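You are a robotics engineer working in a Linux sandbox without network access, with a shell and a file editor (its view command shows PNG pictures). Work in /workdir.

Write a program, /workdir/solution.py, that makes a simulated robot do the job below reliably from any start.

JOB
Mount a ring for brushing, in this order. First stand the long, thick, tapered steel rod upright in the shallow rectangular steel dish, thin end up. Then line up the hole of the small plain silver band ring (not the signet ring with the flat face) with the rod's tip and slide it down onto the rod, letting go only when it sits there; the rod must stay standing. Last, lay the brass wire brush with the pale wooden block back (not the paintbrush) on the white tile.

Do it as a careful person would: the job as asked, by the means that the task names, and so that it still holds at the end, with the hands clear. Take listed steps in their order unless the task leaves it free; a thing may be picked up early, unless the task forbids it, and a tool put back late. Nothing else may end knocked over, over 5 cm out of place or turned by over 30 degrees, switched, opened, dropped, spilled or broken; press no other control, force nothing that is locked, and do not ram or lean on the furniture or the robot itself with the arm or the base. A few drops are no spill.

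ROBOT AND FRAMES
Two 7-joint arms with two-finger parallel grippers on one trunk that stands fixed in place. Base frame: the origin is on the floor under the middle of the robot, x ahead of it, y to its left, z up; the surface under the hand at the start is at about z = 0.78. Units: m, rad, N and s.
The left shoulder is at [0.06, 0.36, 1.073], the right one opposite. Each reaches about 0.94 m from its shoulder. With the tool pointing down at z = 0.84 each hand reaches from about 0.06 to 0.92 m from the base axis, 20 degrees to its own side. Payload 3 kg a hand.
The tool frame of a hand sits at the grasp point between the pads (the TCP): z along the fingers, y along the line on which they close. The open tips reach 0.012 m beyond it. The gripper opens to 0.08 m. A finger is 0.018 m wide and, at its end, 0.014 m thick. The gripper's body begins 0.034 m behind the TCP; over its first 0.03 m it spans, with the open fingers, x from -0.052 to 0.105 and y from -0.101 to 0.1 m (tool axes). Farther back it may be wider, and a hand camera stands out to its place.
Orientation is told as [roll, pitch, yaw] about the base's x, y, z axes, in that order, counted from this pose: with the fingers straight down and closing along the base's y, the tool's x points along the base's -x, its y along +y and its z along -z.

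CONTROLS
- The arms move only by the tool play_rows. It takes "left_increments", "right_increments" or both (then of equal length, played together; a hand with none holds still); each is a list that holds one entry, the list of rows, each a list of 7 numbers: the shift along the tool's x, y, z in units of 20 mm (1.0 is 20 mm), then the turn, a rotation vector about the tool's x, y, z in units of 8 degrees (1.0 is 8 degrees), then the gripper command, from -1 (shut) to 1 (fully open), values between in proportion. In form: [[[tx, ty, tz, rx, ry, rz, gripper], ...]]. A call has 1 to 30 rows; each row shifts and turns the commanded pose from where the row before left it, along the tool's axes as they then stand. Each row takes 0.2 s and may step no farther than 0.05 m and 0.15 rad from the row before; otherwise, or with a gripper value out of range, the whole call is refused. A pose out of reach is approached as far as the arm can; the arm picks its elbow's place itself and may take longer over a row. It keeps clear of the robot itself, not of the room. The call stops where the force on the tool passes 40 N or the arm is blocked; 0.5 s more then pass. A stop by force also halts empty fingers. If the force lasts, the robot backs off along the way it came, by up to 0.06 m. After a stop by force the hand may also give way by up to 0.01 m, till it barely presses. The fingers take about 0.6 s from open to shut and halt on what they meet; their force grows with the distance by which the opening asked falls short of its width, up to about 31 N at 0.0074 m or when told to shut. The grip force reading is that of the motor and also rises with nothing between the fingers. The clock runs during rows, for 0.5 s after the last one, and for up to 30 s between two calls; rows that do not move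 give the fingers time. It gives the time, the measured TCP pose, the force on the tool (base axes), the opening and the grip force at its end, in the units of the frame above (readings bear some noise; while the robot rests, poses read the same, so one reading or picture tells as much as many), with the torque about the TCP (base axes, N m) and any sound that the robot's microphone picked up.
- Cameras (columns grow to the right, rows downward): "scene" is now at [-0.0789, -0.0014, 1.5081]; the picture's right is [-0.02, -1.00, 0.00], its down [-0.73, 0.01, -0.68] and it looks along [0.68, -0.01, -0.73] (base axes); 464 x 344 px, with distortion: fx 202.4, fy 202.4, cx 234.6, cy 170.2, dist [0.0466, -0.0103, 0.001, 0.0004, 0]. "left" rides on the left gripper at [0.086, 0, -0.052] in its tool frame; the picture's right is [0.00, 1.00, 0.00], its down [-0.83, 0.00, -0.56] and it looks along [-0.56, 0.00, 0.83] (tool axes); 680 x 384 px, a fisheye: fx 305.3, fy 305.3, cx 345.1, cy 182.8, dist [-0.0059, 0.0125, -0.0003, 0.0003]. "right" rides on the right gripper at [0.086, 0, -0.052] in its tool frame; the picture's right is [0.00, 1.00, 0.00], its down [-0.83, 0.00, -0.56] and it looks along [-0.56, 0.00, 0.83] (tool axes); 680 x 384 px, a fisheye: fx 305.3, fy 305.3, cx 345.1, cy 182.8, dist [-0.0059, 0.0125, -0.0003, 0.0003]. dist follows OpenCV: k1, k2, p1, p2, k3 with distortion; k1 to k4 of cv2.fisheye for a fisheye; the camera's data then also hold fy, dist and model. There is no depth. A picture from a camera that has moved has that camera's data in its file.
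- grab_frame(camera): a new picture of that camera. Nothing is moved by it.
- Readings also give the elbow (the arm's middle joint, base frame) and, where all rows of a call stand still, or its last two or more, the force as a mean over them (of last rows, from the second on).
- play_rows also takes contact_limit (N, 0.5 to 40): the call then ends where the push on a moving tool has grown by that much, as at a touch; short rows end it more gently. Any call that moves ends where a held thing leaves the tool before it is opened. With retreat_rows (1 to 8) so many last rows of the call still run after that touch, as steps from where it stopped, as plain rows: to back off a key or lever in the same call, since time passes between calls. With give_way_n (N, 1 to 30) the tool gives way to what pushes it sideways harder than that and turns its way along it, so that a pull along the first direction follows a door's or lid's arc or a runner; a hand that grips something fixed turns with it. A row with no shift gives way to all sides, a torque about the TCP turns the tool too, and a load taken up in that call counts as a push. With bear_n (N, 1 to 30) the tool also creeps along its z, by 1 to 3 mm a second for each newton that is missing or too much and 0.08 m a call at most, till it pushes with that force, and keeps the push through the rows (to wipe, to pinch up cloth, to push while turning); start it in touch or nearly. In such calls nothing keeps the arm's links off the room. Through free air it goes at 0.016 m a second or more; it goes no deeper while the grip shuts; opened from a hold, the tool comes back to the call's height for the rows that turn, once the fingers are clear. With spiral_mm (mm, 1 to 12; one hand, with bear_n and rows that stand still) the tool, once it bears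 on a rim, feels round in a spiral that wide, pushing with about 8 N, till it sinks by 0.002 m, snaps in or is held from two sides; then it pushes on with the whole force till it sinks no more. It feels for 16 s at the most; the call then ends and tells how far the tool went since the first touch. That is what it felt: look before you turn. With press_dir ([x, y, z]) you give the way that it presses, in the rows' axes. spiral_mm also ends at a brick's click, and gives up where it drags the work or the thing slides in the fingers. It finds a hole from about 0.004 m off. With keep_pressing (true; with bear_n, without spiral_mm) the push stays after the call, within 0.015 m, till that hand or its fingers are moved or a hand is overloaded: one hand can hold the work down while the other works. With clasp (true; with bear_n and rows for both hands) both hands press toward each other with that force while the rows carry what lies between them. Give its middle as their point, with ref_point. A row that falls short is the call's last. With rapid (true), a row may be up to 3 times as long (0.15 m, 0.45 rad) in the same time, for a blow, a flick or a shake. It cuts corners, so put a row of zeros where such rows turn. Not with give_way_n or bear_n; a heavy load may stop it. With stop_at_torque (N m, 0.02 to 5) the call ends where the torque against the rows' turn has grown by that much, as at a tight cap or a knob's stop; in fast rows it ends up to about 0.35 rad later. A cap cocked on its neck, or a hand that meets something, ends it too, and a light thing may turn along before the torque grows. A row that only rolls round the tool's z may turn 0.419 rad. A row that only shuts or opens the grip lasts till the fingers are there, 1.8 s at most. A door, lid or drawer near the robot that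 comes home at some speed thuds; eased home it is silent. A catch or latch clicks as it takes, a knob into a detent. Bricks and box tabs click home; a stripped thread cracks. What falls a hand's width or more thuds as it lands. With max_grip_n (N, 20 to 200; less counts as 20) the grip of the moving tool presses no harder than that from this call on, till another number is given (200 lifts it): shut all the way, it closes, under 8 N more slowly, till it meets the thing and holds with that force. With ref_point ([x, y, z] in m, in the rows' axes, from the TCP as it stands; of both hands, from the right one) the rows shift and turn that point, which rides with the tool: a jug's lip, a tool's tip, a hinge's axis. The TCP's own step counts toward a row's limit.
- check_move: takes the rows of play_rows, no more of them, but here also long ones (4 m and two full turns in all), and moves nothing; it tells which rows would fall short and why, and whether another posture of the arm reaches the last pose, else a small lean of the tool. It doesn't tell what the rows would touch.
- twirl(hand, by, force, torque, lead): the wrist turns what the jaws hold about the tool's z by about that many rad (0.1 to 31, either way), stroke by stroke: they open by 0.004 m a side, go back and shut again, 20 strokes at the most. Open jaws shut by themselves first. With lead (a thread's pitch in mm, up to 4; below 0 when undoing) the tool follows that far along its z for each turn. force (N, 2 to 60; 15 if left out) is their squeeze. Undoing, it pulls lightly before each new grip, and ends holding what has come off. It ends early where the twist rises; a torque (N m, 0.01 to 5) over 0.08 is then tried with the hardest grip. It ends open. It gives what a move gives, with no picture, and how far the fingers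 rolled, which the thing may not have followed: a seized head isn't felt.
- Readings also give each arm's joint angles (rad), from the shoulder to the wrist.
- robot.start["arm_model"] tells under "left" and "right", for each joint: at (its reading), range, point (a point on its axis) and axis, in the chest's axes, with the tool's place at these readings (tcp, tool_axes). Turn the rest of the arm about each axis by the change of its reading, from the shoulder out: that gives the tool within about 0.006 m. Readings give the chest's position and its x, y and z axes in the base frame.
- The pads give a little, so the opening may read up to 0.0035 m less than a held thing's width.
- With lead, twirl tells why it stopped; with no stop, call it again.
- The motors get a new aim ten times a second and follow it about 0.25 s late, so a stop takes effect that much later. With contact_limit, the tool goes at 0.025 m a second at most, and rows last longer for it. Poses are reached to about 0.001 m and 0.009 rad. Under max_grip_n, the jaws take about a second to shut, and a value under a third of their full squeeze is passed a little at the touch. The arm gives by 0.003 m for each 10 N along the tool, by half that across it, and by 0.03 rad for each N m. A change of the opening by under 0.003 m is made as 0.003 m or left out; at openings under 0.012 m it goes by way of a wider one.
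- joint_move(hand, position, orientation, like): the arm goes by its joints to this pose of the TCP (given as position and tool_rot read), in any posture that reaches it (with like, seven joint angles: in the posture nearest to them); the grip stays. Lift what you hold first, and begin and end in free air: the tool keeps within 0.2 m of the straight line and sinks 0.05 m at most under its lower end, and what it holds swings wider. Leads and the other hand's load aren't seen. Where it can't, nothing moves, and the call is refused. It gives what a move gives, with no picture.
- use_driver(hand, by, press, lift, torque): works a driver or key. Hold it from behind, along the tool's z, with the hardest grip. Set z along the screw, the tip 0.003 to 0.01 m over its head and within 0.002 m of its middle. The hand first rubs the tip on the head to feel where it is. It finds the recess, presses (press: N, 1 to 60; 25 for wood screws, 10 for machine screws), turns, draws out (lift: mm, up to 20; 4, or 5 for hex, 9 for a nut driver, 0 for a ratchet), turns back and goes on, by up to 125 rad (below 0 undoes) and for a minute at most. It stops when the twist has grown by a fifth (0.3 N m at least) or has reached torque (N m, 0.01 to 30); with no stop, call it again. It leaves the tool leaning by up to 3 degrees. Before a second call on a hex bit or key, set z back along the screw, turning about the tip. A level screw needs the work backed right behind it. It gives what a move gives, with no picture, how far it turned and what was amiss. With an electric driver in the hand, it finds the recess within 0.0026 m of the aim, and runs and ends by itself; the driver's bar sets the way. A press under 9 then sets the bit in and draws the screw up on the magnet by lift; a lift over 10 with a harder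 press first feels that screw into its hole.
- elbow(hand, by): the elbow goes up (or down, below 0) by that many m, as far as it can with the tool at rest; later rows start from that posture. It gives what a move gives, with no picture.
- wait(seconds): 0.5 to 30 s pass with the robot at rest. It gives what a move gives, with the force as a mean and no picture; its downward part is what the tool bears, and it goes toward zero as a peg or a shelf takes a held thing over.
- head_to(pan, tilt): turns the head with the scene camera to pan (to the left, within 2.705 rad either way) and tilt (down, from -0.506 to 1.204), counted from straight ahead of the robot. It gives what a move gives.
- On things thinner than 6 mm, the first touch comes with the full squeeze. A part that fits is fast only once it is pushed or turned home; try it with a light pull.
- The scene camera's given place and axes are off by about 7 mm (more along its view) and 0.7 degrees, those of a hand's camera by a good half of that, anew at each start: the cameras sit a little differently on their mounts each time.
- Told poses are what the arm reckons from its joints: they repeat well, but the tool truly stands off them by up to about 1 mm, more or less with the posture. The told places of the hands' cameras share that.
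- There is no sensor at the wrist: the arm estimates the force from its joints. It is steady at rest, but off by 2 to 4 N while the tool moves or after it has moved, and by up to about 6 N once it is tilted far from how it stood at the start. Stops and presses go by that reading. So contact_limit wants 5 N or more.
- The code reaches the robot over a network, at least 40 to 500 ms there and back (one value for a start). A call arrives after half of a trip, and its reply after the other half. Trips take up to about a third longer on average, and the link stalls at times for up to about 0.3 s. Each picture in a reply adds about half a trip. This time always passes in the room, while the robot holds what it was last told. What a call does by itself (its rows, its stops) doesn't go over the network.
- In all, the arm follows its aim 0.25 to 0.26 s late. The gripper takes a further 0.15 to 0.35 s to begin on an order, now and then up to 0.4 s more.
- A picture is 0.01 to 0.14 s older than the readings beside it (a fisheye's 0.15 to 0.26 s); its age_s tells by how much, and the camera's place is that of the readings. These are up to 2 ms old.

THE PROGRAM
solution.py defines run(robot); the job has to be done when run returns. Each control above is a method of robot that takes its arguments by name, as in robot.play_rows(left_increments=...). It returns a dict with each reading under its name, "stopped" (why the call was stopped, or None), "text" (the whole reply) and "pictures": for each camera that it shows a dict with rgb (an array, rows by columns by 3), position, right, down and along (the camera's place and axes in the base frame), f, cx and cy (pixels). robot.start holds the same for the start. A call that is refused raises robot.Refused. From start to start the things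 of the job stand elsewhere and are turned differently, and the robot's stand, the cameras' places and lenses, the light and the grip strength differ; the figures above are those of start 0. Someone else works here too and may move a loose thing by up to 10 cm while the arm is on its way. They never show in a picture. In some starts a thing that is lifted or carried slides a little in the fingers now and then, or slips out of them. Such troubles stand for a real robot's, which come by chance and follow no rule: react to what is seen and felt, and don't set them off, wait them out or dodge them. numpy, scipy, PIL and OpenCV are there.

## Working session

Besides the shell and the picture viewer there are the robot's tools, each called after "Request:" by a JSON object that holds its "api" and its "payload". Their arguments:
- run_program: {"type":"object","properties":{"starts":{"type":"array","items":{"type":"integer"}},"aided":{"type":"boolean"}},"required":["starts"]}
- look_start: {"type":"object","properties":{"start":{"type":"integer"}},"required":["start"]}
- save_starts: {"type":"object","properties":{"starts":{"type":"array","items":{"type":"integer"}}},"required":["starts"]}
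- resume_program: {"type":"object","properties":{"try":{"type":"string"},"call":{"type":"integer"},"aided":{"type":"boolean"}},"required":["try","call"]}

Start 0 reads:
clock: 0.0
left_position: [0.554, 0.2288, 1.0065]
left_tool_rot: [0.0, 0.0, 0.0]
left_contact_force: [0.0, 0.0, 0.0]
left_moment: [0.0, 0.0, 0.0]
left_gripper_width: 0.08
left_grip_force: 0.0
left_joint angles: [0.169, -0.031, 0.089, 2.283, 0.003, 0.888, 0.257]
left_elbow: [0.1302, 0.34, 1.3909]
right_position: [0.5817, -0.2254, 1.0258]
right_tool_rot: [0.0, 0.0, 0.0]
right_contact_force: [0.0, 0.0, 0.0]
right_moment: [0.0, 0.0, 0.0]
right_gripper_width: 0.08
right_grip_force: 0.0
right_joint angles: [0.173, 0.023, 0.08, 2.164, -0.002, 0.955, 0.255]
right_elbow: [0.1469, -0.3381, 1.3871]
chest position: [0.0, 0.0002, 1.0729]
chest axes: [[1.0, -0.0002, 0.0], [0.0002, 1.0, 0.0], [0.0, 0.0, 1.0]]
head pan, tilt: [-0.016, 0.822]
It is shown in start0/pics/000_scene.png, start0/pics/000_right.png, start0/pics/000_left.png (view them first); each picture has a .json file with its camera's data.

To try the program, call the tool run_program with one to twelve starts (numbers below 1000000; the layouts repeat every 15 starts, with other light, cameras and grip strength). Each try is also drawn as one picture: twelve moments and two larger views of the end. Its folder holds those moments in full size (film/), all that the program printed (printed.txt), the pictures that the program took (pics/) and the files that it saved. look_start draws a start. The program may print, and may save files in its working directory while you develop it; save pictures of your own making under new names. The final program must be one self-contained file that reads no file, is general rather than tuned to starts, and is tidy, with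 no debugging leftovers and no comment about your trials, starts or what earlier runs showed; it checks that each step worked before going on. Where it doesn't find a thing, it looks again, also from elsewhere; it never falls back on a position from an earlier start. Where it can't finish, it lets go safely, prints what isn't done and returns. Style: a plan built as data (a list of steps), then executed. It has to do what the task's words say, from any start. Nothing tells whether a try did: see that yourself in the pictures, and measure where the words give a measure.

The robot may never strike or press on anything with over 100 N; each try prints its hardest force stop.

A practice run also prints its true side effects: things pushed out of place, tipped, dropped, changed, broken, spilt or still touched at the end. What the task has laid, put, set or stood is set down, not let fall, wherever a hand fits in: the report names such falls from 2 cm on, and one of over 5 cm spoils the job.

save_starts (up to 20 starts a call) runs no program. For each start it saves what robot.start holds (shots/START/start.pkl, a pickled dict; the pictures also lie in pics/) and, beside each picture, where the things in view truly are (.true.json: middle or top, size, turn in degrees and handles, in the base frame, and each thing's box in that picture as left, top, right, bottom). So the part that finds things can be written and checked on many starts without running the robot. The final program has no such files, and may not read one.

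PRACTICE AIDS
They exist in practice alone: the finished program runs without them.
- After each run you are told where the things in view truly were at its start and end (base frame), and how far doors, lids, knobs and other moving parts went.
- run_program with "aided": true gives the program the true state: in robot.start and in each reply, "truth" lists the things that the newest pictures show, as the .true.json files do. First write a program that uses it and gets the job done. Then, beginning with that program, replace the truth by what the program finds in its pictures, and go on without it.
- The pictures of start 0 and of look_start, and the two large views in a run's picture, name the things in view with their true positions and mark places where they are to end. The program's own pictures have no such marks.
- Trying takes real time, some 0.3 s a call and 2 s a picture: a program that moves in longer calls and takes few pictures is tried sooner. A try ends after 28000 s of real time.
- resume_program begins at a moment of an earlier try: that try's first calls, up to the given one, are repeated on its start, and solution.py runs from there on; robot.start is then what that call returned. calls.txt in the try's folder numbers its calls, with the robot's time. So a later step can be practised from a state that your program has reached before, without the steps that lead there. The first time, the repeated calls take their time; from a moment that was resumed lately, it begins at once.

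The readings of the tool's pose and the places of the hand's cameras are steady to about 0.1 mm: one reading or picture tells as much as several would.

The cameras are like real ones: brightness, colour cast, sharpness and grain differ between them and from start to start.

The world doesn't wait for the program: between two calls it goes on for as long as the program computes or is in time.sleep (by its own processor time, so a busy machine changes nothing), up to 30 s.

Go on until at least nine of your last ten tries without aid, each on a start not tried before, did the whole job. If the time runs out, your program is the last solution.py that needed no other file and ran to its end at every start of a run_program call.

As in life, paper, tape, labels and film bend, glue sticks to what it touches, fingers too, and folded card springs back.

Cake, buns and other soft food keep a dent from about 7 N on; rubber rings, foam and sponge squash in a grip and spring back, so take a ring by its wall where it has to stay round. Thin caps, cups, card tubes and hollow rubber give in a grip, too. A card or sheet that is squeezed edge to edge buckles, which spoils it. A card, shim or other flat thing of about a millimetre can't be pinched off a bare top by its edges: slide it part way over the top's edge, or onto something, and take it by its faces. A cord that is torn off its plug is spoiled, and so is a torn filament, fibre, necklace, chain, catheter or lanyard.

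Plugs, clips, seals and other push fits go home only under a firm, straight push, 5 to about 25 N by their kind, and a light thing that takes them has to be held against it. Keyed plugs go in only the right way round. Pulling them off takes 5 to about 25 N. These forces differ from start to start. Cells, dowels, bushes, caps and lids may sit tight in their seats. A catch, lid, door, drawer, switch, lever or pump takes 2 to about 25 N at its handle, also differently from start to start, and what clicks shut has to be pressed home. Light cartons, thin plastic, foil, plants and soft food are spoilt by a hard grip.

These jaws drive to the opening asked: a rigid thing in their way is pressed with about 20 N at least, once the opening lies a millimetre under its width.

```bash
cd /workdir; ls -laR . | head -50; cat start0/pics/*.json; nproc; free -g; python3 -c "import cv2, numpy, scipy, sys; print(cv2.__version__, numpy.__version__, scipy.__version__, sys.version)"; pip list 2>/dev/null
```

```text
.:
total 16
drwxr-xr-x  4 agent agent 4096 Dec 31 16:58 .
drwxr-xr-x 22 root  root  4096 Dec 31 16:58 ..
drwxr-xr-x  2 agent agent 4096 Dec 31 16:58 pics
drwxr-xr-x  3 agent agent 4096 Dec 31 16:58 start0

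./pics:
total 8
drwxr-xr-x 2 agent agent 4096 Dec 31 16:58 .
drwxr-xr-x 4 agent agent 4096 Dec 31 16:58 ..

./start0:
total 12
drwxr-xr-x 3 agent agent 4096 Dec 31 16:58 .
drwxr-xr-x 4 agent agent 4096 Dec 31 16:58 ..
drwxr-xr-x 2 agent agent 4096 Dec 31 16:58 pics

./start0/pics:
total 1000
drwxr-xr-x 2 agent agent   4096 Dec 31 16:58 .
drwxr-xr-x 3 agent agent   4096 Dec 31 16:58 ..
-rw-r--r-- 1 agent agent    274 Jan  1  1970 000_left.json
-rw-r--r-- 1 agent agent 389920 Jan  1  1970 000_left.png
-rw-r--r-- 1 agent agent    273 Jan  1  1970 000_right.json
-rw-r--r-- 1 agent agent 352241 Jan  1  1970 000_right.png
-rw-r--r-- 1 agent agent    278 Jan  1  1970 000_scene.json
-rw-r--r-- 1 agent agent 256269 Jan  1  1970 000_scene.png
{"position": [0.4668, 0.2284, 1.0591], "right": [-0.0001, 1.0, -0.0005], "down": [0.8256, 0.0004, 0.5642], "along": [0.5642, -0.0003, -0.8256], "f": 305.3, "cx": 345.1, "cy": 182.8, "fy": 305.3, "dist": [-0.0059, 0.0125, -0.0003, 0.0003], "model": "fisheye", "age_s": 0.205}{"position": [0.4942, -0.2249, 1.0776], "right": [-0.0006, 1.0, -0.0002], "down": [0.8257, 0.0006, 0.5641], "along": [0.5641, 0.0001, -0.8257], "f": 305.3, "cx": 345.1, "cy": 182.8, "fy": 305.3, "dist": [-0.0059, 0.0125, -0.0003, 0.0003], "model": "fisheye", "age_s": 0.23}{"position": [-0.0789, -0.0014, 1.5081], "right": [-0.0167, -0.9999, 0.0], "down": [-0.7324, 0.0122, -0.6807], "along": [0.6806, -0.0113, -0.7325], "f": 202.4, "cx": 234.6, "cy": 170.2, "fy": 202.4, "dist": [0.0466, -0.0103, 0.001, 0.0004, 0], "model": "radial", "age_s": 0.103}2
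               total        used        free      shared  buff/cache   available
Mem:               3           0           3           0           0           3
Swap:              0           0           0
4.12.0 2.3.5 1.16.1 3.13.15 (main, Aug  5 2026, 12:25:43) [GCC 15.3.0]
```

View /workdir/start0/pics/000_scene.png

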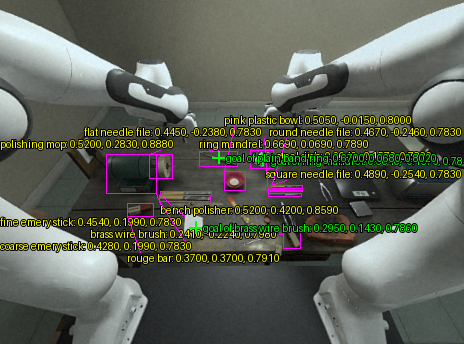

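View /workdir/start0/pics/000_right.png

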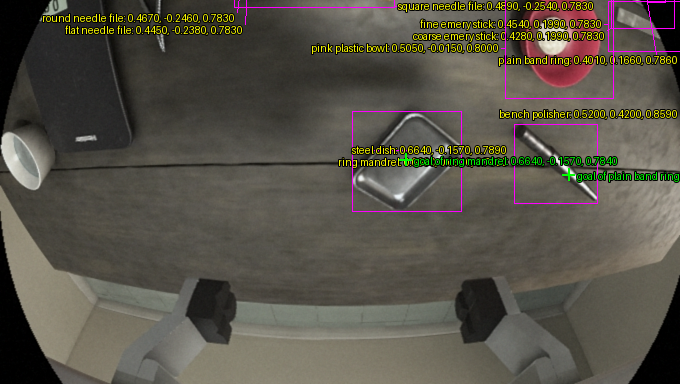

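View /workdir/start0/pics/000_left.png

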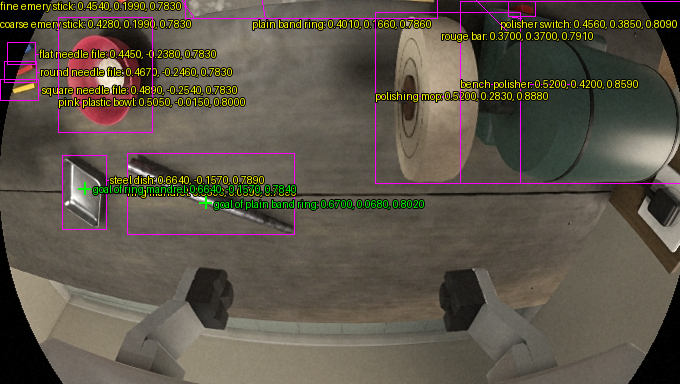

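Request:
{"api": "save_starts", "payload": {"starts": [0,1,2,3,4,5,6,7,8,9,10,11,12,13,14]}}

```text
shots/0: start.pkl, pics/000_scene.true.json, pics/000_right.true.json, pics/000_left.true.json
shots/1: start.pkl, pics/000_scene.true.json, pics/000_right.true.json, pics/000_left.true.json
shots/2: start.pkl, pics/000_scene.true.json, pics/000_right.true.json, pics/000_left.true.json
shots/3: start.pkl, pics/000_scene.true.json, pics/000_right.true.json, pics/000_left.true.json
shots/4: start.pkl, pics/000_scene.true.json, pics/000_right.true.json, pics/000_left.true.json
shots/5: start.pkl, pics/000_scene.true.json, pics/000_right.true.json, pics/000_left.true.json
shots/6: start.pkl, pics/000_scene.true.json, pics/000_right.true.json, pics/000_left.true.json
shots/7: start.pkl, pics/000_scene.true.json, pics/000_right.true.json, pics/000_left.true.json
shots/8: start.pkl, pics/000_scene.true.json, pics/000_right.true.json, pics/000_left.true.json
shots/9: start.pkl, pics/000_scene.true.json, pics/000_right.true.json, pics/000_left.true.json
shots/10: start.pkl, pics/000_scene.true.json, pics/000_right.true.json, pics/000_left.true.json
shots/11: start.pkl, pics/000_scene.true.json, pics/000_right.true.json, pics/000_left.true.json
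shots/12: start.pkl, pics/000_scene.true.json, pics/000_right.true.json, pics/000_left.true.json
shots/13: start.pkl, pics/000_scene.true.json, pics/000_right.true.json, pics/000_left.true.json
shots/14: start.pkl, pics/000_scene.true.json, pics/000_right.true.json, pics/000_left.true.json
```

```bash
cd /workdir; ls -R shots/0; cat shots/0/pics/000_scene.true.json; python3 -c "
import pickle
d=pickle.load(open('shots/0/start.pkl','rb'))
for k,v in d.items():
    if k=='pictures':
        for c,p in v.items(): print(c,{a:(b if a!='rgb' else b.shape) for a,b in p.items()})
    else: print(k,v)
"
```

```text
shots/0:
pics
start.pkl

shots/0/pics:
000_left.json
000_left.png
000_left.true.json
000_right.json
000_right.png
000_right.true.json
000_scene.json
000_scene.png
000_scene.true.json
{"time_s": 0.0, "things": [{"name": "ring mandrel", "centre": [0.669, 0.069, 0.789], "size": [0.22, 0.023, 0.023], "yaw": -118.0, "tilt": 9, "foot_top_z": [0.772, 0.807], "box": [199, 151, 237, 166]}, {"name": "done dish", "top": [0.664, -0.157, 0.784], "size": [0.096, 0.066], "yaw": 144.0}, {"name": "plain band ring", "centre": [0.401, 0.166, 0.786], "size": [0.017, 0.017, 0.012], "yaw": 73.0, "tilt": 0, "foot_top_z": [0.78, 0.792]}, {"name": "brass wire brush", "centre": [0.241, -0.224, 0.798], "size": [0.08, 0.025, 0.036], "yaw": -165.0, "tilt": 0, "foot_top_z": [0.78, 0.816], "box": [283, 225, 300, 248]}, {"name": "white tile", "top": [0.295, 0.143, 0.786], "size": [0.052, 0.07], "yaw": -94.0}, {"name": "polishing mop", "centre": [0.52, 0.283, 0.888], "moves": "turns", "axis": [0.0, -1.0, 0.0], "pivot": [0.52, 0.282, 0.888], "now": -0.0, "shut_open": [0.0, 360.0], "box": [149, 154, 172, 178]}, {"name": "bench polisher", "centre": [0.52, 0.42, 0.859], "size": [0.156, 0.125, 0.158], "yaw":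 -90.0, "tilt": 0, "foot_top_z": [0.78, 0.938], "box": [106, 154, 156, 193]}, {"name": "fine emery stick", "centre": [0.454, 0.199, 0.783], "size": [0.221, 0.017, 0.007], "yaw": -89.0, "tilt": 0, "foot_top_z": [0.78, 0.787], "box": [160, 191, 211, 195]}, {"name": "square needle file", "centre": [0.489, -0.254, 0.783], "size": [0.144, 0.008, 0.008], "yaw": -92.0, "tilt": 0, "foot_top_z": [0.779, 0.788], "box": [271, 185, 302, 188]}, {"name": "coarse emery stick", "centre": [0.428, 0.199, 0.783], "size": [0.221, 0.017, 0.007], "yaw": -93.0, "tilt": 0, "foot_top_z": [0.78, 0.787], "box": [159, 195, 210, 201]}, {"name": "steel dish", "centre": [0.664, -0.157, 0.789], "size": [0.11, 0.08, 0.018], "yaw": 144.0, "tilt": 0, "foot_top_z": [0.78, 0.798], "box": [250, 150, 273, 168]}, {"name": "round needle file", "centre": [0.467, -0.246, 0.783], "size": [0.144, 0.008, 0.008], "yaw": -89.0, "tilt": 0, "foot_top_z": [0.779, 0.788], "box": [270, 190, 302, 191]}, {"name": "polisher switch", "centre": [0.456, 0.385, 0.809], "moves": "turns", "axis": [0.0, -1.0, 0.0], "pivot": [0.456, 0.385, 0.809], "now": 13.0, "shut_open": [13.0, -13.0]}, {"name": "flat needle file", "centre": [0.445, -0.238, 0.783], "size": [0.144, 0.008, 0.008], "yaw": -86.0, "tilt": 0, "foot_top_z": [0.779, 0.788], "box": [268, 193, 301, 196]}, {"name": "rouge bar", "centre": [0.37, 0.37, 0.791], "size": [0.09, 0.025, 0.022], "yaw": -75.0, "tilt": 0, "foot_top_z": [0.78, 0.802], "box": [127, 203, 153, 216]}, {"name": "pink plastic bowl", "centre": [0.505, -0.015, 0.8], "size": [0.096, 0.094, 0.041], "yaw": -90.0, "tilt": 0, "foot_top_z": [0.78, 0.821], "box": [224, 171, 245, 190]}]}stopped None
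text clock: 0.0
left_position: [0.554, 0.2288, 1.0065]
left_tool_rot: [0.0, 0.0, 0.0]
left_contact_force: [0.0, 0.0, 0.0]
left_moment: [0.0, 0.0, 0.0]
left_gripper_width: 0.08
left_grip_force: 0.0
left_joint angles: [0.169, -0.031, 0.089, 2.283, 0.003, 0.888, 0.257]
left_elbow: [0.1302, 0.34, 1.3909]
right_position: [0.5817, -0.2254, 1.0258]
right_tool_rot: [0.0, 0.0, 0.0]
right_contact_force: [0.0, 0.0, 0.0]
right_moment: [0.0, 0.0, 0.0]
right_gripper_width: 0.08
right_grip_force: 0.0
right_joint angles: [0.173, 0.023, 0.08, 2.164, -0.002, 0.955, 0.255]
right_elbow: [0.1469, -0.3381, 1.3871]
chest position: [0.0, 0.0002, 1.0729]
chest axes: [[1.0, -0.0002, 0.0], [0.0002, 1.0, 0.0], [0.0, 0.0, 1.0]]
head pan, tilt: [-0.016, 0.822]
clock 0.0
left_position [0.554, 0.2288, 1.0065]
left_tool_rot [0.0, 0.0, 0.0]
left_contact_force [0.0, 0.0, 0.0]
left_moment [0.0, 0.0, 0.0]
left_gripper_width 0.08
left_grip_force 0.0
left_joint angles [0.169, -0.031, 0.089, 2.283, 0.003, 0.888, 0.257]
left_elbow [0.1302, 0.34, 1.3909]
right_position [0.5817, -0.2254, 1.0258]
right_tool_rot [0.0, 0.0, 0.0]
right_contact_force [0.0, 0.0, 0.0]
right_moment [0.0, 0.0, 0.0]
right_gripper_width 0.08
right_grip_force 0.0
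right_joint angles [0.173, 0.023, 0.08, 2.164, -0.002, 0.955, 0.255]
right_elbow [0.1469, -0.3381, 1.3871]
chest position [0.0, 0.0002, 1.0729]
chest axes [[1.0, -0.0002, 0.0], [0.0002, 1.0, 0.0], [0.0, 0.0, 1.0]]
head pan, tilt [-0.016, 0.822]
scene {'position': array([-7.8900e-02, -1.4000e-03,  1.5081e+00]), 'right': array([-0.0167, -0.9999,  0.    ]), 'down': array([-0.7324,  0.0122, -0.6807]), 'along': array([ 0.6806, -0.0113, -0.7325]), 'f': 202.4, 'cx': 234.6, 'cy': 170.2, 'fy': 202.4, 'dist': array([ 0.0466, -0.0103,  0.001 ,  0.0004,  0.    ]), 'model': 'radial', 'age_s': 0.103, 'rgb': (344, 464, 3)}
right {'position': array([ 0.4942, -0.2249,  1.0776]), 'right': array([-6.e-04,  1.e+00, -2.e-04]), 'down': array([8.257e-01, 6.000e-04, 5.641e-01]), 'along': array([ 5.641e-01,  1.000e-04, -8.257e-01]), 'f': 305.3, 'cx': 345.1, 'cy': 182.8, 'fy': 305.3, 'dist': array([-0.0059,  0.0125, -0.0003,  0.0003]), 'model': 'fisheye', 'age_s': 0.23, 'rgb': (384, 680, 3)}
left {'position': array([0.4668, 0.2284, 1.0591]), 'right': array([-1.e-04,  1.e+00, -5.e-04]), 'down': array([8.256e-01, 4.000e-04, 5.642e-01]), 'along': array([ 5.642e-01, -3.000e-04, -8.256e-01]), 'f': 305.3, 'cx': 345.1, 'cy': 182.8, 'fy': 305.3, 'dist': array([-0.0059,  0.0125, -0.0003,  0.0003]), 'model': 'fisheye', 'age_s': 0.205, 'rgb': (384, 680, 3)}
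arm_model {'left': {'at': [0.16982, -0.03107, 0.08954, 2.28341, 0.00297, 0.88855, 0.25709], 'range': [[-2.86234, 2.86234], [-1.72788, 1.72788], [-2.86234, 2.86234], [0.10472, 3.03687], [-2.86234, 2.86234], [-0.57596, 3.12414], [-3.64774, 2.07694]], 'point': [[0.06, 0.36, 0.0], [0.06, 0.36, 0.0], [0.0504, 0.3617, 0.3158], [0.1301, 0.3405, 0.3184], [0.4686, 0.2511, 0.1405], [0.4686, 0.2511, 0.1405], [0.5538, 0.2287, 0.0335]], 'axis': [[0.0, 0.0, -1.0], [0.1691, 0.9856, 0.0], [0.0305, -0.0052, -0.9995], [0.2566, 0.9665, 0.0028], [-0.7509, 0.1975, 0.6301], [0.2547, 0.967, 0.0004], [-0.0005, -0.0003, 1.0]], 'slides': [False, False, False, False, False, False, False], 'tcp': [0.5538, 0.2288, -0.0665], 'tool_axes': [[-1.0, 0.0005, -0.0005], [0.0005, 1.0, 0.0003], [0.0005, 0.0003, -1.0]]}, 'right': {'at': [0.17314, 0.02234, 0.08029, 2.16368, -0.00227, 0.95539, 0.25482], 'range': [[-2.86234, 2.86234], [-1.72788, 1.72788], [-2.86234, 2.86234], [0.10472, 3.03687], [-2.86234, 2.86234], [-0.57596, 3.12414], [-3.64774, 2.07694]], 'point': [[0.06, -0.36, 0.0], [0.06, -0.36, 0.0], [0.067, -0.3588, 0.3159], [0.1468, -0.3381, 0.3141], [0.4964, -0.2473, 0.1598], [0.4964, -0.2473, 0.1598], [0.5816, -0.2251, 0.0528]], 'axis': [[0.0, 0.0, 1.0], [-0.1722, 0.9851, 0.0], [0.0221, 0.0039, 0.9998], [-0.2506, 0.9681, 0.0018], [0.7903, 0.2057, -0.5772], [-0.2519, 0.9678, 0.0], [0.0002, 0.0, -1.0]], 'slides': [False, False, False, False, False, False, False], 'tcp': [0.5816, -0.2251, -0.0472], 'tool_axes': [[-1.0, 0.0001, -0.0002], [0.0001, 1.0, 0.0], [0.0002, 0.0, -1.0]]}}
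```

```bash
cd /workdir; cat > tr.py <<'E'
import json,sys,glob,pickle
for s in sorted([int(x.split('/')[1]) for x in glob.glob('shots/*')]):
    th={}
    for c in ['scene','left','right']:
        for t in json.load(open(f'shots/{s}/pics/000_{c}.true.json'))['things']:
            th.setdefault(t['name'],t)
    d=pickle.load(open(f'shots/{s}/start.pkl','rb'))
    print('---',s,d['left_position'],d['right_position'],d['chest position'],d['head pan, tilt'], d['pictures']['scene']['position'])
    for n in sorted(th):
        t=th[n]
        print('  ',n,t.get('centre',t.get('top')),t.get('size'),t.get('yaw'),t.get('tilt'),t.get('foot_top_z'))
E
python3 tr.py
python3 -c "
import cv2,numpy as np
for s in range(15):
    a=cv2.imread(f'shots/{s}/pics/000_scene.png')
    cv2.imwrite(f'pics/s{s}.png',cv2.resize(a[100:300,60:420],None,fx=4,fy=4,interpolation=cv2.INTER_CUBIC))
"
```

```text
--- 0 [0.554, 0.2288, 1.0065] [0.5817, -0.2254, 1.0258] [0.0, 0.0002, 1.0729] [-0.016, 0.822] [-7.8900e-02 -1.4000e-03  1.5081e+00]
   bench polisher [0.52, 0.42, 0.859] [0.156, 0.125, 0.158] -90.0 0 [0.78, 0.938]
   brass wire brush [0.241, -0.224, 0.798] [0.08, 0.025, 0.036] -165.0 0 [0.78, 0.816]
   coarse emery stick [0.428, 0.199, 0.783] [0.221, 0.017, 0.007] -93.0 0 [0.78, 0.787]
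   done dish [0.664, -0.157, 0.784] [0.096, 0.066] 144.0 None None
   fine emery stick [0.454, 0.199, 0.783] [0.221, 0.017, 0.007] -89.0 0 [0.78, 0.787]
   flat needle file [0.445, -0.238, 0.783] [0.144, 0.008, 0.008] -86.0 0 [0.779, 0.788]
   pink plastic bowl [0.505, -0.015, 0.8] [0.096, 0.094, 0.041] -90.0 0 [0.78, 0.821]
   plain band ring [0.401, 0.166, 0.786] [0.017, 0.017, 0.012] 73.0 0 [0.78, 0.792]
   polisher switch [0.456, 0.385, 0.809] None None None None
   polishing mop [0.52, 0.283, 0.888] None None None None
   ring mandrel [0.669, 0.069, 0.789] [0.22, 0.023, 0.023] -118.0 9 [0.772, 0.807]
   rouge bar [0.37, 0.37, 0.791] [0.09, 0.025, 0.022] -75.0 0 [0.78, 0.802]
   round needle file [0.467, -0.246, 0.783] [0.144, 0.008, 0.008] -89.0 0 [0.779, 0.788]
   square needle file [0.489, -0.254, 0.783] [0.144, 0.008, 0.008] -92.0 0 [0.779, 0.788]
   steel dish [0.664, -0.157, 0.789] [0.11, 0.08, 0.018] 144.0 0 [0.78, 0.798]
   white tile [0.295, 0.143, 0.786] [0.052, 0.07] -94.0 None None
--- 1 [0.5757, 0.2682, 1.054] [0.5162, -0.2319, 1.0452] [-0.0001, -0.0, 1.073] [0.01, 0.983] [-8.8700e-02  9.0000e-04  1.4953e+00]
   bench polisher [0.52, 0.42, 0.859] [0.156, 0.125, 0.158] -90.0 0 [0.78, 0.938]
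   brass wire brush [0.241, -0.224, 0.798] [0.08, 0.025, 0.036] -165.0 0 [0.78, 0.816]
   coarse emery stick [0.428, 0.199, 0.783] [0.221, 0.017, 0.007] -93.0 0 [0.78, 0.787]
   done dish [0.648, -0.292, 0.784] [0.096, 0.066] -45.0 None None
   fine emery stick [0.454, 0.199, 0.783] [0.221, 0.017, 0.007] -89.0 0 [0.78, 0.787]
   flat needle file [0.445, -0.238, 0.783] [0.144, 0.008, 0.008] -86.0 0 [0.779, 0.788]
   flat-nose pliers [0.35, -0.228, 0.784] [0.11, 0.02, 0.007] 9.0 0 [0.78, 0.787]
   flat-nose pliers handle [0.35, -0.217, 0.783] None None None None
   plain band ring [0.324, 0.091, 0.786] [0.017, 0.017, 0.012] -77.0 0 [0.78, 0.792]
   polisher switch [0.456, 0.385, 0.809] None None None None
   polishing mop [0.52, 0.283, 0.888] None None None None
   ring mandrel [0.635, 0.089, 0.79] [0.22, 0.023, 0.023] 87.0 2 [0.774, 0.805]
   round needle file [0.467, -0.246, 0.783] [0.144, 0.008, 0.008] -89.0 0 [0.779, 0.788]
   square needle file [0.489, -0.254, 0.783] [0.144, 0.008, 0.008] -92.0 0 [0.779, 0.788]
   steel dish [0.648, -0.292, 0.789] [0.11, 0.08, 0.018] -45.0 0 [0.78, 0.798]
   white tile [0.295, 0.143, 0.786] [0.052, 0.07] -94.0 None None
--- 2 [0.5149, 0.2083, 1.0614] [0.6202, -0.2912, 1.0882] [0.0, -0.0001, 1.0728] [0.227, 0.979] [-0.0905  0.017   1.4955]
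   bench polisher [0.52, 0.42, 0.859] [0.156, 0.125, 0.158] -90.0 0 [0.78, 0.938]
   borax cake [0.505, -0.015, 0.794] [0.042, 0.042, 0.014] -90.0 0 [0.787, 0.801]
   brass wire brush [0.24, -0.211, 0.798] [0.08, 0.025, 0.036] 11.0 0 [0.78, 0.816]
   coarse emery stick [0.428, 0.199, 0.783] [0.221, 0.017, 0.007] -93.0 0 [0.78, 0.787]
   done dish [0.604, -0.184, 0.784] [0.096, 0.066] -122.0 None None
   fine emery stick [0.454, 0.199, 0.783] [0.221, 0.017, 0.007] -89.0 0 [0.78, 0.787]
   pink plastic bowl [0.505, -0.015, 0.8] [0.096, 0.094, 0.041] -90.0 0 [0.78, 0.821]
   plain band ring [0.472, 0.065, 0.786] [0.017, 0.017, 0.012] -5.0 0 [0.78, 0.792]
   polisher switch [0.456, 0.385, 0.809] None None None None
   polishing mop [0.52, 0.283, 0.888] None None None None
   ring mandrel [0.613, 0.072, 0.79] [0.22, 0.023, 0.023] 4.0 2 [0.774, 0.805]
   rouge bar [0.37, 0.37, 0.791] [0.09, 0.025, 0.022] -75.0 0 [0.78, 0.802]
   round needle file [0.467, -0.246, 0.783] [0.144, 0.008, 0.008] -89.0 0 [0.779, 0.788]
   square needle file [0.489, -0.254, 0.783] [0.144, 0.008, 0.008] -92.0 0 [0.779, 0.788]
   steel dish [0.604, -0.184, 0.789] [0.11, 0.08, 0.018] -122.0 0 [0.78, 0.798]
   white tile [0.295, 0.143, 0.786] [0.052, 0.07] -94.0 None None
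--- 3 [0.5097, 0.2595, 1.0428] [0.607, -0.2861, 1.0953] [-0.0002, -0.0001, 1.073] [-0.105, 0.988] [-0.0895 -0.0079  1.4947]
   bench polisher [0.52, 0.42, 0.859] [0.156, 0.125, 0.158] -90.0 0 [0.78, 0.938]
   brass wire brush [0.386, -0.164, 0.798] [0.08, 0.025, 0.036] 124.0 0 [0.78, 0.816]
   coarse emery stick [0.428, 0.2, 0.783] [0.221, 0.017, 0.007] -93.0 0 [0.78, 0.787]
   done dish [0.623, -0.273, 0.784] [0.096, 0.066] 27.0 None None
   fine emery stick [0.454, 0.2, 0.783] [0.221, 0.017, 0.007] -89.0 0 [0.78, 0.787]
   flat needle file [0.445, -0.238, 0.783] [0.144, 0.008, 0.008] -86.0 0 [0.779, 0.788]
   plain band ring [0.271, 0.25, 0.786] [0.017, 0.017, 0.012] 74.0 0 [0.78, 0.792]
   polisher switch [0.455, 0.385, 0.809] None None None None
   polishing mop [0.52, 0.283, 0.888] None None None None
   ring mandrel [0.685, 0.071, 0.789] [0.22, 0.023, 0.023] -162.0 9 [0.772, 0.807]
   rouge bar [0.37, 0.37, 0.791] [0.09, 0.025, 0.022] -75.0 0 [0.78, 0.802]
   round needle file [0.467, -0.246, 0.783] [0.144, 0.008, 0.008] -89.0 0 [0.779, 0.788]
   square needle file [0.489, -0.254, 0.783] [0.144, 0.008, 0.008] -92.0 0 [0.779, 0.788]
   steel dish [0.623, -0.273, 0.789] [0.11, 0.08, 0.018] 27.0 0 [0.78, 0.798]
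   white tile [0.295, 0.143, 0.786] [0.052, 0.07] -94.0 None None
   white tile offcut [0.301, 0.145, 0.783] [0.081, 0.102, 0.007] -90.0 0 [0.78, 0.787]
--- 4 [0.6759, 0.1501, 1.0672] [0.4902, -0.2933, 1.0383] [0.0, 0.0, 1.0729] [-0.044, 0.958] [-0.0872 -0.0034  1.4971]
   brass wire brush [0.241, -0.224, 0.798] [0.08, 0.025, 0.036] -165.0 0 [0.78, 0.816]
   done dish [0.658, -0.37, 0.784] [0.096, 0.066] 51.0 None None
   flat needle file [0.445, -0.238, 0.783] [0.144, 0.008, 0.008] -86.0 0 [0.779, 0.788]
   flat-nose pliers [0.35, -0.228, 0.784] [0.11, 0.02, 0.007] 9.0 0 [0.78, 0.787]
   flat-nose pliers handle [0.35, -0.217, 0.783] None None None None
   plain band ring [0.213, 0.094, 0.786] [0.017, 0.017, 0.012] 2.0 0 [0.78, 0.792]
   polishing mop [0.52, 0.283, 0.888] None None None None
   ring mandrel [0.679, 0.034, 0.789] [0.22, 0.023, 0.023] 152.0 9 [0.772, 0.807]
   round needle file [0.467, -0.246, 0.783] [0.144, 0.008, 0.008] -89.0 0 [0.779, 0.788]
   round-nose pliers [0.47, -0.423, 0.784] [0.12, 0.021, 0.007] 6.0 0 [0.78, 0.787]
   round-nose pliers handle [0.464, -0.411, 0.783] None None None None
   square needle file [0.489, -0.254, 0.783] [0.144, 0.008, 0.008] -92.0 0 [0.779, 0.788]
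   steel dish [0.658, -0.37, 0.789] [0.11, 0.08, 0.018] 51.0 0 [0.78, 0.798]
   steel tweezers [0.304, -0.247, 0.784] [0.105, 0.004, 0.008] -1.0 1 [0.779, 0.788]
   tweezers arm [0.296, -0.251, 0.784] None None None None
   white tile [0.295, 0.143, 0.786] [0.052, 0.07] -94.0 None None
--- 5 [0.5351, 0.2102, 1.0224] [0.5807, -0.2803, 1.0854] [0.0, -0.0002, 1.0731] [0.033, 1.007] [-0.0905  0.0023  1.4933]
   bench polisher [0.52, 0.42, 0.859] [0.156, 0.125, 0.158] -90.0 0 [0.78, 0.938]
   borax cake [0.505, -0.015, 0.794] [0.042, 0.042, 0.014] -90.0 0 [0.787, 0.801]
   brass wire brush [0.241, -0.223, 0.798] [0.08, 0.025, 0.036] -165.0 0 [0.78, 0.816]
   coarse emery stick [0.428, 0.2, 0.783] [0.221, 0.017, 0.007] -93.0 0 [0.78, 0.787]
   done dish [0.612, -0.316, 0.784] [0.096, 0.066] -68.0 None None
   fine emery stick [0.454, 0.2, 0.783] [0.221, 0.017, 0.007] -89.0 0 [0.78, 0.787]
   pink plastic bowl [0.505, -0.015, 0.8] [0.096, 0.094, 0.041] -90.0 0 [0.78, 0.821]
   plain band ring [0.478, 0.174, 0.786] [0.017, 0.017, 0.012] -2.0 0 [0.78, 0.792]
   polisher switch [0.455, 0.385, 0.809] None None None None
   polishing mop [0.52, 0.283, 0.888] None None None None
   ring mandrel [0.653, 0.073, 0.79] [0.22, 0.023, 0.023] -128.0 2 [0.774, 0.805]
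   rouge bar [0.37, 0.37, 0.791] [0.09, 0.025, 0.022] -75.0 0 [0.78, 0.802]
   round needle file [0.467, -0.246, 0.783] [0.144, 0.008, 0.008] -89.0 0 [0.779, 0.788]
   square needle file [0.489, -0.254, 0.783] [0.144, 0.008, 0.008] -92.0 0 [0.779, 0.788]
   steel dish [0.612, -0.316, 0.789] [0.11, 0.08, 0.018] -68.0 0 [0.78, 0.798]
   white tile [0.295, 0.143, 0.786] [0.052, 0.07] -94.0 None None
--- 6 [0.4806, 0.0652, 1.0011] [0.5513, -0.3225, 1.0619] [-0.0001, 0.0001, 1.073] [-0.302, 1.044] [-0.0961 -0.0211  1.4908]
   borax cake [0.505, -0.015, 0.794] [0.042, 0.042, 0.014] -90.0 0 [0.787, 0.801]
   brass wire brush [0.41, -0.305, 0.798] [0.08, 0.025, 0.036] 96.0 0 [0.78, 0.816]
   coarse emery stick [0.428, 0.2, 0.783] [0.221, 0.017, 0.007] -93.0 0 [0.78, 0.787]
   done dish [0.564, -0.315, 0.784] [0.096, 0.066] -80.0 None None
   fine emery stick [0.454, 0.2, 0.783] [0.221, 0.017, 0.007] -89.0 0 [0.78, 0.787]
   paintbrush [0.357, -0.038, 0.784] [0.184, 0.027, 0.009] -147.0 1 [0.778, 0.791]
   pink plastic bowl [0.505, -0.015, 0.8] [0.096, 0.094, 0.041] -90.0 0 [0.78, 0.821]
   plain band ring [0.489, 0.103, 0.786] [0.017, 0.017, 0.012] 151.0 0 [0.78, 0.792]
   polishing mop [0.52, 0.283, 0.888] None None None None
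   ring mandrel [0.658, -0.148, 0.79] [0.22, 0.023, 0.023] 92.0 2 [0.774, 0.805]
   round-nose pliers [0.471, -0.423, 0.784] [0.12, 0.021, 0.007] 6.0 0 [0.78, 0.787]
   round-nose pliers handle [0.464, -0.411, 0.783] None None None None
   square needle file [0.489, -0.254, 0.783] [0.144, 0.008, 0.008] -92.0 0 [0.779, 0.788]
   steel dish [0.564, -0.315, 0.789] [0.11, 0.08, 0.018] -80.0 0 [0.78, 0.798]
   white tile [0.295, 0.143, 0.786] [0.052, 0.07] -94.0 None None
   white tile offcut [0.301, 0.145, 0.783] [0.081, 0.102, 0.007] -90.0 0 [0.78, 0.787]
--- 7 [0.5231, 0.1493, 1.0196] [0.4997, -0.3081, 1.0986] [-0.0001, -0.0, 1.073] [-0.105, 1.004] [-0.0907 -0.0076  1.4936]
   bench polisher [0.52, 0.42, 0.859] [0.156, 0.125, 0.158] -90.0 0 [0.78, 0.938]
   borax cake [0.505, -0.015, 0.794] [0.042, 0.042, 0.014] -90.0 0 [0.787, 0.801]
   brass wire brush [0.241, -0.224, 0.798] [0.08, 0.025, 0.036] -165.0 0 [0.78, 0.816]
   coarse emery stick [0.428, 0.199, 0.783] [0.221, 0.017, 0.007] -93.0 0 [0.78, 0.787]
   done dish [0.612, -0.192, 0.784] [0.096, 0.066] 117.0 None None
   fine emery stick [0.454, 0.199, 0.783] [0.221, 0.017, 0.007] -89.0 0 [0.78, 0.787]
   pink plastic bowl [0.505, -0.015, 0.8] [0.096, 0.094, 0.041] -90.0 0 [0.78, 0.821]
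   plain band ring [0.39, -0.132, 0.786] [0.017, 0.017, 0.012] 55.0 0 [0.78, 0.792]
   polisher switch [0.456, 0.385, 0.809] None None None None
   polishing mop [0.52, 0.283, 0.888] None None None None
   ring mandrel [0.632, 0.008, 0.789] [0.22, 0.023, 0.023] 117.0 9 [0.772, 0.807]
   round needle file [0.467, -0.246, 0.783] [0.144, 0.008, 0.008] -89.0 0 [0.779, 0.788]
   round-nose pliers handle [0.464, -0.411, 0.783] None None None None
   square needle file [0.489, -0.254, 0.783] [0.144, 0.008, 0.008] -92.0 0 [0.779, 0.788]
   white tile [0.295, 0.143, 0.786] [0.052, 0.07] -94.0 None None
   white tile offcut [0.301, 0.144, 0.783] [0.081, 0.102, 0.007] -90.0 0 [0.78, 0.787]
--- 8 [0.5259, 0.1386, 1.093] [0.4677, -0.304, 1.0907] [0.0001, -0.0, 1.0729] [0.23, 0.967] [-0.0897  0.0175  1.4964]
   borax cake [0.505, -0.015, 0.794] [0.042, 0.042, 0.014] -90.0 0 [0.787, 0.801]
   brass wire brush [0.251, -0.221, 0.798] [0.08, 0.025, 0.036] -175.0 0 [0.78, 0.816]
   coarse emery stick [0.428, 0.199, 0.783] [0.221, 0.017, 0.007] -93.0 0 [0.78, 0.787]
   done dish [0.654, -0.308, 0.784] [0.096, 0.066] -139.0 None None
   fine emery stick [0.454, 0.199, 0.783] [0.221, 0.017, 0.007] -89.0 0 [0.78, 0.787]
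   flat needle file [0.445, -0.238, 0.783] [0.144, 0.008, 0.008] -86.0 0 [0.779, 0.788]
   flat-nose pliers [0.35, -0.228, 0.784] [0.11, 0.02, 0.007] 9.0 0 [0.78, 0.787]
   pink plastic bowl [0.505, -0.015, 0.8] [0.096, 0.094, 0.041] -90.0 0 [0.78, 0.821]
   plain band ring [0.229, 0.219, 0.786] [0.017, 0.017, 0.012] 80.0 0 [0.78, 0.792]
   polishing mop [0.52, 0.283, 0.888] None None None None
   ring mandrel [0.66, -0.092, 0.789] [0.22, 0.023, 0.023] 121.0 9 [0.772, 0.807]
   round needle file [0.467, -0.246, 0.783] [0.144, 0.008, 0.008] -89.0 0 [0.779, 0.788]
   round-nose pliers [0.47, -0.423, 0.784] [0.12, 0.021, 0.007] 6.0 0 [0.78, 0.787]
   round-nose pliers handle [0.464, -0.411, 0.783] None None None None
   square needle file [0.489, -0.254, 0.783] [0.144, 0.008, 0.008] -92.0 0 [0.779, 0.788]
   white tile [0.295, 0.143, 0.786] [0.052, 0.07] -94.0 None None
--- 9 [0.5802, 0.1303, 1.0908] [0.4328, -0.2864, 1.042] [-0.0, 0.0002, 1.073] [-0.281, 1.054] [-0.0964 -0.0194  1.49  ]
   brass wire brush [0.241, -0.224, 0.798] [0.08, 0.025, 0.036] -165.0 0 [0.78, 0.816]
   done dish [0.644, -0.283, 0.784] [0.096, 0.066] -107.0 None None
   flat needle file [0.445, -0.238, 0.783] [0.144, 0.008, 0.008] -86.0 0 [0.779, 0.788]
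   flat-nose pliers [0.35, -0.228, 0.784] [0.11, 0.02, 0.007] 9.0 0 [0.78, 0.787]
   flat-nose pliers handle [0.35, -0.217, 0.783] None None None None
   plain band ring [0.365, -0.159, 0.786] [0.017, 0.017, 0.012] 129.0 0 [0.78, 0.792]
   polishing mop [0.52, 0.283, 0.888] None None None None
   ring mandrel [0.643, 0.049, 0.79] [0.22, 0.023, 0.023] -68.0 2 [0.774, 0.805]
   round needle file [0.467, -0.246, 0.783] [0.144, 0.008, 0.008] -89.0 0 [0.779, 0.788]
   round-nose pliers [0.47, -0.423, 0.784] [0.12, 0.021, 0.007] 6.0 0 [0.78, 0.787]
   round-nose pliers handle [0.464, -0.411, 0.783] None None None None
   soldering brick [0.281, -0.364, 0.798] [0.179, 0.114, 0.036] -90.0 0 [0.78, 0.816]
   square needle file [0.489, -0.254, 0.783] [0.144, 0.008, 0.008] -92.0 0 [0.779, 0.788]
   steel tweezers [0.304, -0.247, 0.784] [0.105, 0.004, 0.008] -1.0 1 [0.779, 0.788]
   tweezers arm [0.296, -0.251, 0.784] None None None None
   white tile [0.295, 0.143, 0.786] [0.052, 0.07] -94.0 None None
--- 10 [0.6053, 0.2055, 1.0252] [0.5235, -0.2639, 1.0217] [0.0, -0.0, 1.0731] [-0.281, 1.077] [-0.0982 -0.019   1.4883]
   bench polisher [0.52, 0.42, 0.859] [0.156, 0.125, 0.158] -90.0 0 [0.78, 0.938]
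   brass wire brush [0.397, -0.303, 0.798] [0.08, 0.025, 0.036] -89.0 0 [0.78, 0.816]
   done dish [0.598, -0.236, 0.784] [0.096, 0.066] 69.0 None None
   fine emery stick [0.454, 0.2, 0.783] [0.221, 0.017, 0.007] -89.0 0 [0.78, 0.787]
   flat needle file [0.445, -0.238, 0.783] [0.144, 0.008, 0.008] -86.0 0 [0.779, 0.788]
   flat-nose pliers [0.35, -0.228, 0.784] [0.11, 0.02, 0.007] 9.0 0 [0.78, 0.787]
   flat-nose pliers handle [0.35, -0.217, 0.783] None None None None
   plain band ring [0.495, 0.088, 0.786] [0.017, 0.017, 0.012] 44.0 0 [0.78, 0.792]
   polishing mop [0.52, 0.283, 0.888] None None None None
   ring mandrel [0.685, 0.092, 0.789] [0.22, 0.023, 0.023] 169.0 9 [0.772, 0.807]
   round needle file [0.467, -0.246, 0.783] [0.144, 0.008, 0.008] -89.0 0 [0.779, 0.788]
   round-nose pliers [0.471, -0.423, 0.784] [0.12, 0.021, 0.007] 6.0 0 [0.78, 0.787]
   round-nose pliers handle [0.464, -0.411, 0.783] None None None None
   square needle file [0.489, -0.254, 0.783] [0.144, 0.008, 0.008] -92.0 0 [0.779, 0.788]
   steel dish [0.598, -0.236, 0.789] [0.11, 0.08, 0.018] 69.0 0 [0.78, 0.798]
   white tile [0.295, 0.143, 0.786] [0.052, 0.07] -94.0 None None
--- 11 [0.5482, 0.2086, 1.0143] [0.4997, -0.28, 1.083] [0.0, 0.0, 1.0729] [-0.096, 0.89] [-0.0832 -0.0078  1.5024]
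   bench polisher [0.52, 0.42, 0.859] [0.156, 0.125, 0.158] -90.0 0 [0.78, 0.938]
   borax cake [0.505, -0.015, 0.794] [0.042, 0.042, 0.014] -90.0 0 [0.787, 0.801]
   brass wire brush [0.389, -0.353, 0.798] [0.08, 0.025, 0.036] -48.0 0 [0.78, 0.816]
   coarse emery stick [0.428, 0.199, 0.783] [0.221, 0.017, 0.007] -93.0 0 [0.78, 0.787]
   done dish [0.622, -0.173, 0.784] [0.096, 0.066] 77.0 None None
   fine emery stick [0.454, 0.199, 0.783] [0.221, 0.017, 0.007] -89.0 0 [0.78, 0.787]
   flat needle file [0.445, -0.238, 0.783] [0.144, 0.008, 0.008] -86.0 0 [0.779, 0.788]
   pink plastic bowl [0.505, -0.015, 0.8] [0.096, 0.094, 0.041] -90.0 0 [0.78, 0.821]
   plain band ring [0.328, 0.233, 0.786] [0.017, 0.017, 0.012] 129.0 0 [0.78, 0.792]
   polisher switch [0.456, 0.385, 0.809] None None None None
   polishing mop [0.52, 0.283, 0.888] None None None None
   ring mandrel [0.651, 0.054, 0.789] [0.22, 0.023, 0.023] -105.0 9 [0.772, 0.807]
   rouge bar [0.37, 0.37, 0.791] [0.09, 0.025, 0.022] -75.0 0 [0.78, 0.802]
   round needle file [0.467, -0.246, 0.783] [0.144, 0.008, 0.008] -89.0 0 [0.779, 0.788]
   square needle file [0.489, -0.254, 0.783] [0.144, 0.008, 0.008] -92.0 0 [0.779, 0.788]
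   white tile [0.295, 0.143, 0.786] [0.052, 0.07] -94.0 None None
--- 12 [0.5496, 0.1903, 1.1022] [0.6179, -0.2691, 1.0646] [0.0001, 0.0001, 1.073] [-0.14, 0.913] [-0.0849 -0.0111  1.5006]
   bench polisher [0.52, 0.42, 0.859] [0.156, 0.125, 0.158] -90.0 0 [0.78, 0.938]
   brass wire brush [0.241, -0.224, 0.798] [0.08, 0.025, 0.036] -165.0 0 [0.78, 0.816]
   coarse emery stick [0.428, 0.199, 0.783] [0.221, 0.017, 0.007] -93.0 0 [0.78, 0.787]
   done dish [0.659, -0.202, 0.784] [0.096, 0.066] 160.0 None None
   fine emery stick [0.454, 0.199, 0.783] [0.221, 0.017, 0.007] -89.0 0 [0.78, 0.787]
   flat needle file [0.445, -0.238, 0.783] [0.144, 0.008, 0.008] -86.0 0 [0.779, 0.788]
   pink plastic bowl [0.505, -0.015, 0.8] [0.096, 0.094, 0.041] -90.0 0 [0.78, 0.821]
   polisher switch [0.456, 0.385, 0.809] None None None None
   polishing mop [0.52, 0.283, 0.888] None None None None
   ring mandrel [0.619, 0.092, 0.79] [0.22, 0.023, 0.023] 82.0 2 [0.774, 0.805]
   round needle file [0.467, -0.246, 0.783] [0.144, 0.008, 0.008] -89.0 0 [0.779, 0.788]
   round-nose pliers [0.47, -0.423, 0.784] [0.12, 0.021, 0.007] 6.0 0 [0.78, 0.787]
   round-nose pliers handle [0.464, -0.411, 0.783] None None None None
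   square needle file [0.489, -0.254, 0.783] [0.144, 0.008, 0.008] -92.0 0 [0.779, 0.788]
   steel dish [0.659, -0.202, 0.789] [0.11, 0.08, 0.018] 160.0 0 [0.78, 0.798]
   white tile [0.295, 0.143, 0.786] [0.052, 0.07] -94.0 None None
--- 13 [0.5819, 0.2242, 1.0096] [0.5575, -0.2077, 1.0577] [0.0, -0.0001, 1.073] [-0.021, 0.941] [-0.086  -0.0016  1.4984]
   bench polisher [0.52, 0.42, 0.859] [0.156, 0.125, 0.158] -90.0 0 [0.78, 0.938]
   borax cake [0.505, -0.015, 0.794] [0.042, 0.042, 0.014] -90.0 0 [0.787, 0.801]
   brass wire brush [0.374, -0.306, 0.798] [0.08, 0.025, 0.036] -76.0 0 [0.78, 0.816]
   coarse emery stick [0.428, 0.199, 0.783] [0.221, 0.017, 0.007] -93.0 0 [0.78, 0.787]
   done dish [0.651, -0.24, 0.784] [0.096, 0.066] -14.0 None None
   fine emery stick [0.454, 0.199, 0.783] [0.221, 0.017, 0.007] -89.0 0 [0.78, 0.787]
   flat needle file [0.445, -0.238, 0.783] [0.144, 0.008, 0.008] -86.0 0 [0.779, 0.788]
   pink plastic bowl [0.505, -0.015, 0.8] [0.096, 0.094, 0.041] -90.0 0 [0.78, 0.821]
   plain band ring [0.376, 0.162, 0.786] [0.017, 0.017, 0.012] 31.0 0 [0.78, 0.792]
   polisher switch [0.456, 0.385, 0.809] None None None None
   polishing mop [0.52, 0.283, 0.888] None None None None
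   ring mandrel [0.668, 0.078, 0.79] [0.22, 0.023, 0.023] -145.0 2 [0.774, 0.805]
   round needle file [0.467, -0.246, 0.783] [0.144, 0.008, 0.008] -89.0 0 [0.779, 0.788]
   square needle file [0.489, -0.254, 0.783] [0.144, 0.008, 0.008] -92.0 0 [0.779, 0.788]
   steel dish [0.651, -0.24, 0.789] [0.11, 0.08, 0.018] -14.0 0 [0.78, 0.798]
   white tile [0.295, 0.143, 0.786] [0.052, 0.07] -94.0 None None
--- 14 [0.5087, 0.117, 1.0744] [0.5041, -0.3429, 1.0342] [-0.0, -0.0001, 1.0729] [-0.07, 0.829] [-0.0794 -0.0059  1.5076]
   borax cake [0.505, -0.015, 0.794] [0.042, 0.042, 0.014] -90.0 0 [0.787, 0.801]
   brass wire brush [0.241, -0.224, 0.798] [0.08, 0.025, 0.036] -165.0 0 [0.78, 0.816]
   coarse emery stick [0.428, 0.199, 0.783] [0.221, 0.017, 0.007] -93.0 0 [0.78, 0.787]
   done dish [0.559, -0.266, 0.784] [0.096, 0.066] -95.0 None None
   fine emery stick [0.454, 0.199, 0.783] [0.221, 0.017, 0.007] -89.0 0 [0.78, 0.787]
   flat needle file [0.445, -0.238, 0.783] [0.144, 0.008, 0.008] -86.0 0 [0.779, 0.788]
   pink plastic bowl [0.505, -0.015, 0.8] [0.096, 0.094, 0.041] -90.0 0 [0.78, 0.821]
   plain band ring [0.258, 0.273, 0.786] [0.017, 0.017, 0.012] 149.0 0 [0.78, 0.792]
   polishing mop [0.52, 0.283, 0.888] None None None None
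   ring mandrel [0.662, -0.149, 0.789] [0.22, 0.023, 0.023] 93.0 9 [0.772, 0.807]
   round needle file [0.467, -0.246, 0.783] [0.144, 0.008, 0.008] -89.0 0 [0.779, 0.788]
   round-nose pliers [0.47, -0.423, 0.784] [0.12, 0.021, 0.007] 6.0 0 [0.78, 0.787]
   round-nose pliers handle [0.464, -0.411, 0.783] None None None None
   square needle file [0.489, -0.254, 0.783] [0.144, 0.008, 0.008] -92.0 0 [0.779, 0.788]
   steel dish [0.559, -0.266, 0.789] [0.11, 0.08, 0.018] -95.0 0 [0.78, 0.798]
   white tile [0.295, 0.143, 0.786] [0.052, 0.07] -94.0 None None
```

View /workdir/pics/s0.png

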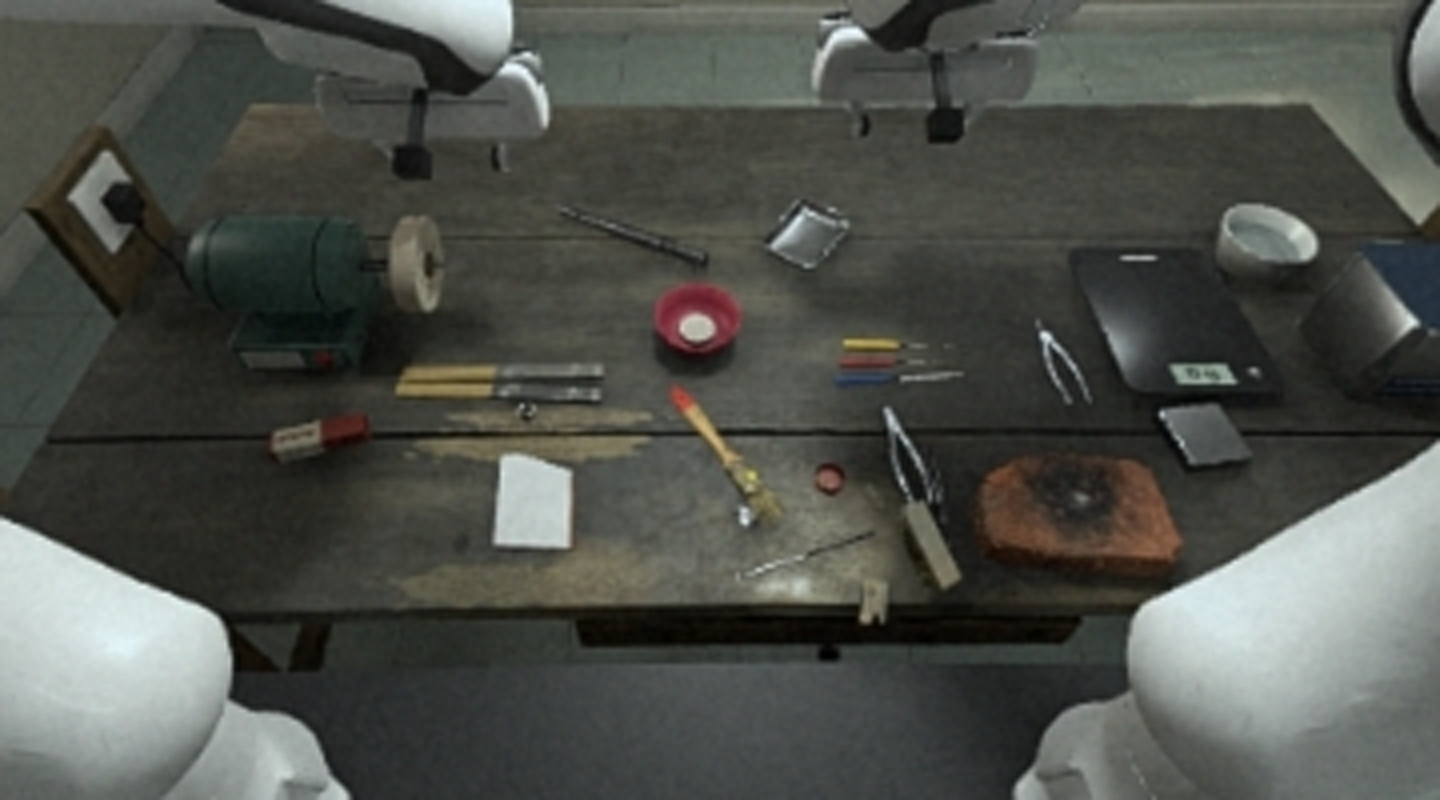

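```bash
cd /workdir; python3 -c "
import cv2,numpy as np
ims=[]
for s in range(15):
    a=cv2.imread(f'shots/{s}/pics/000_scene.png')
    b=cv2.resize(a[70:270,90:390],None,fx=2.2,fy=2.2,interpolation=cv2.INTER_CUBIC)
    cv2.putText(b,str(s),(10,30),0,1,(0,255,255),2)
    ims.append(b)
cv2.imwrite('pics/m1.png',np.vstack([np.hstack(ims[i:i+3]) for i in (0,3,6)]))
cv2.imwrite('pics/m2.png',np.vstack([np.hstack(ims[i:i+3]) for i in (9,12)]))
"
```

```text
(no output)
```

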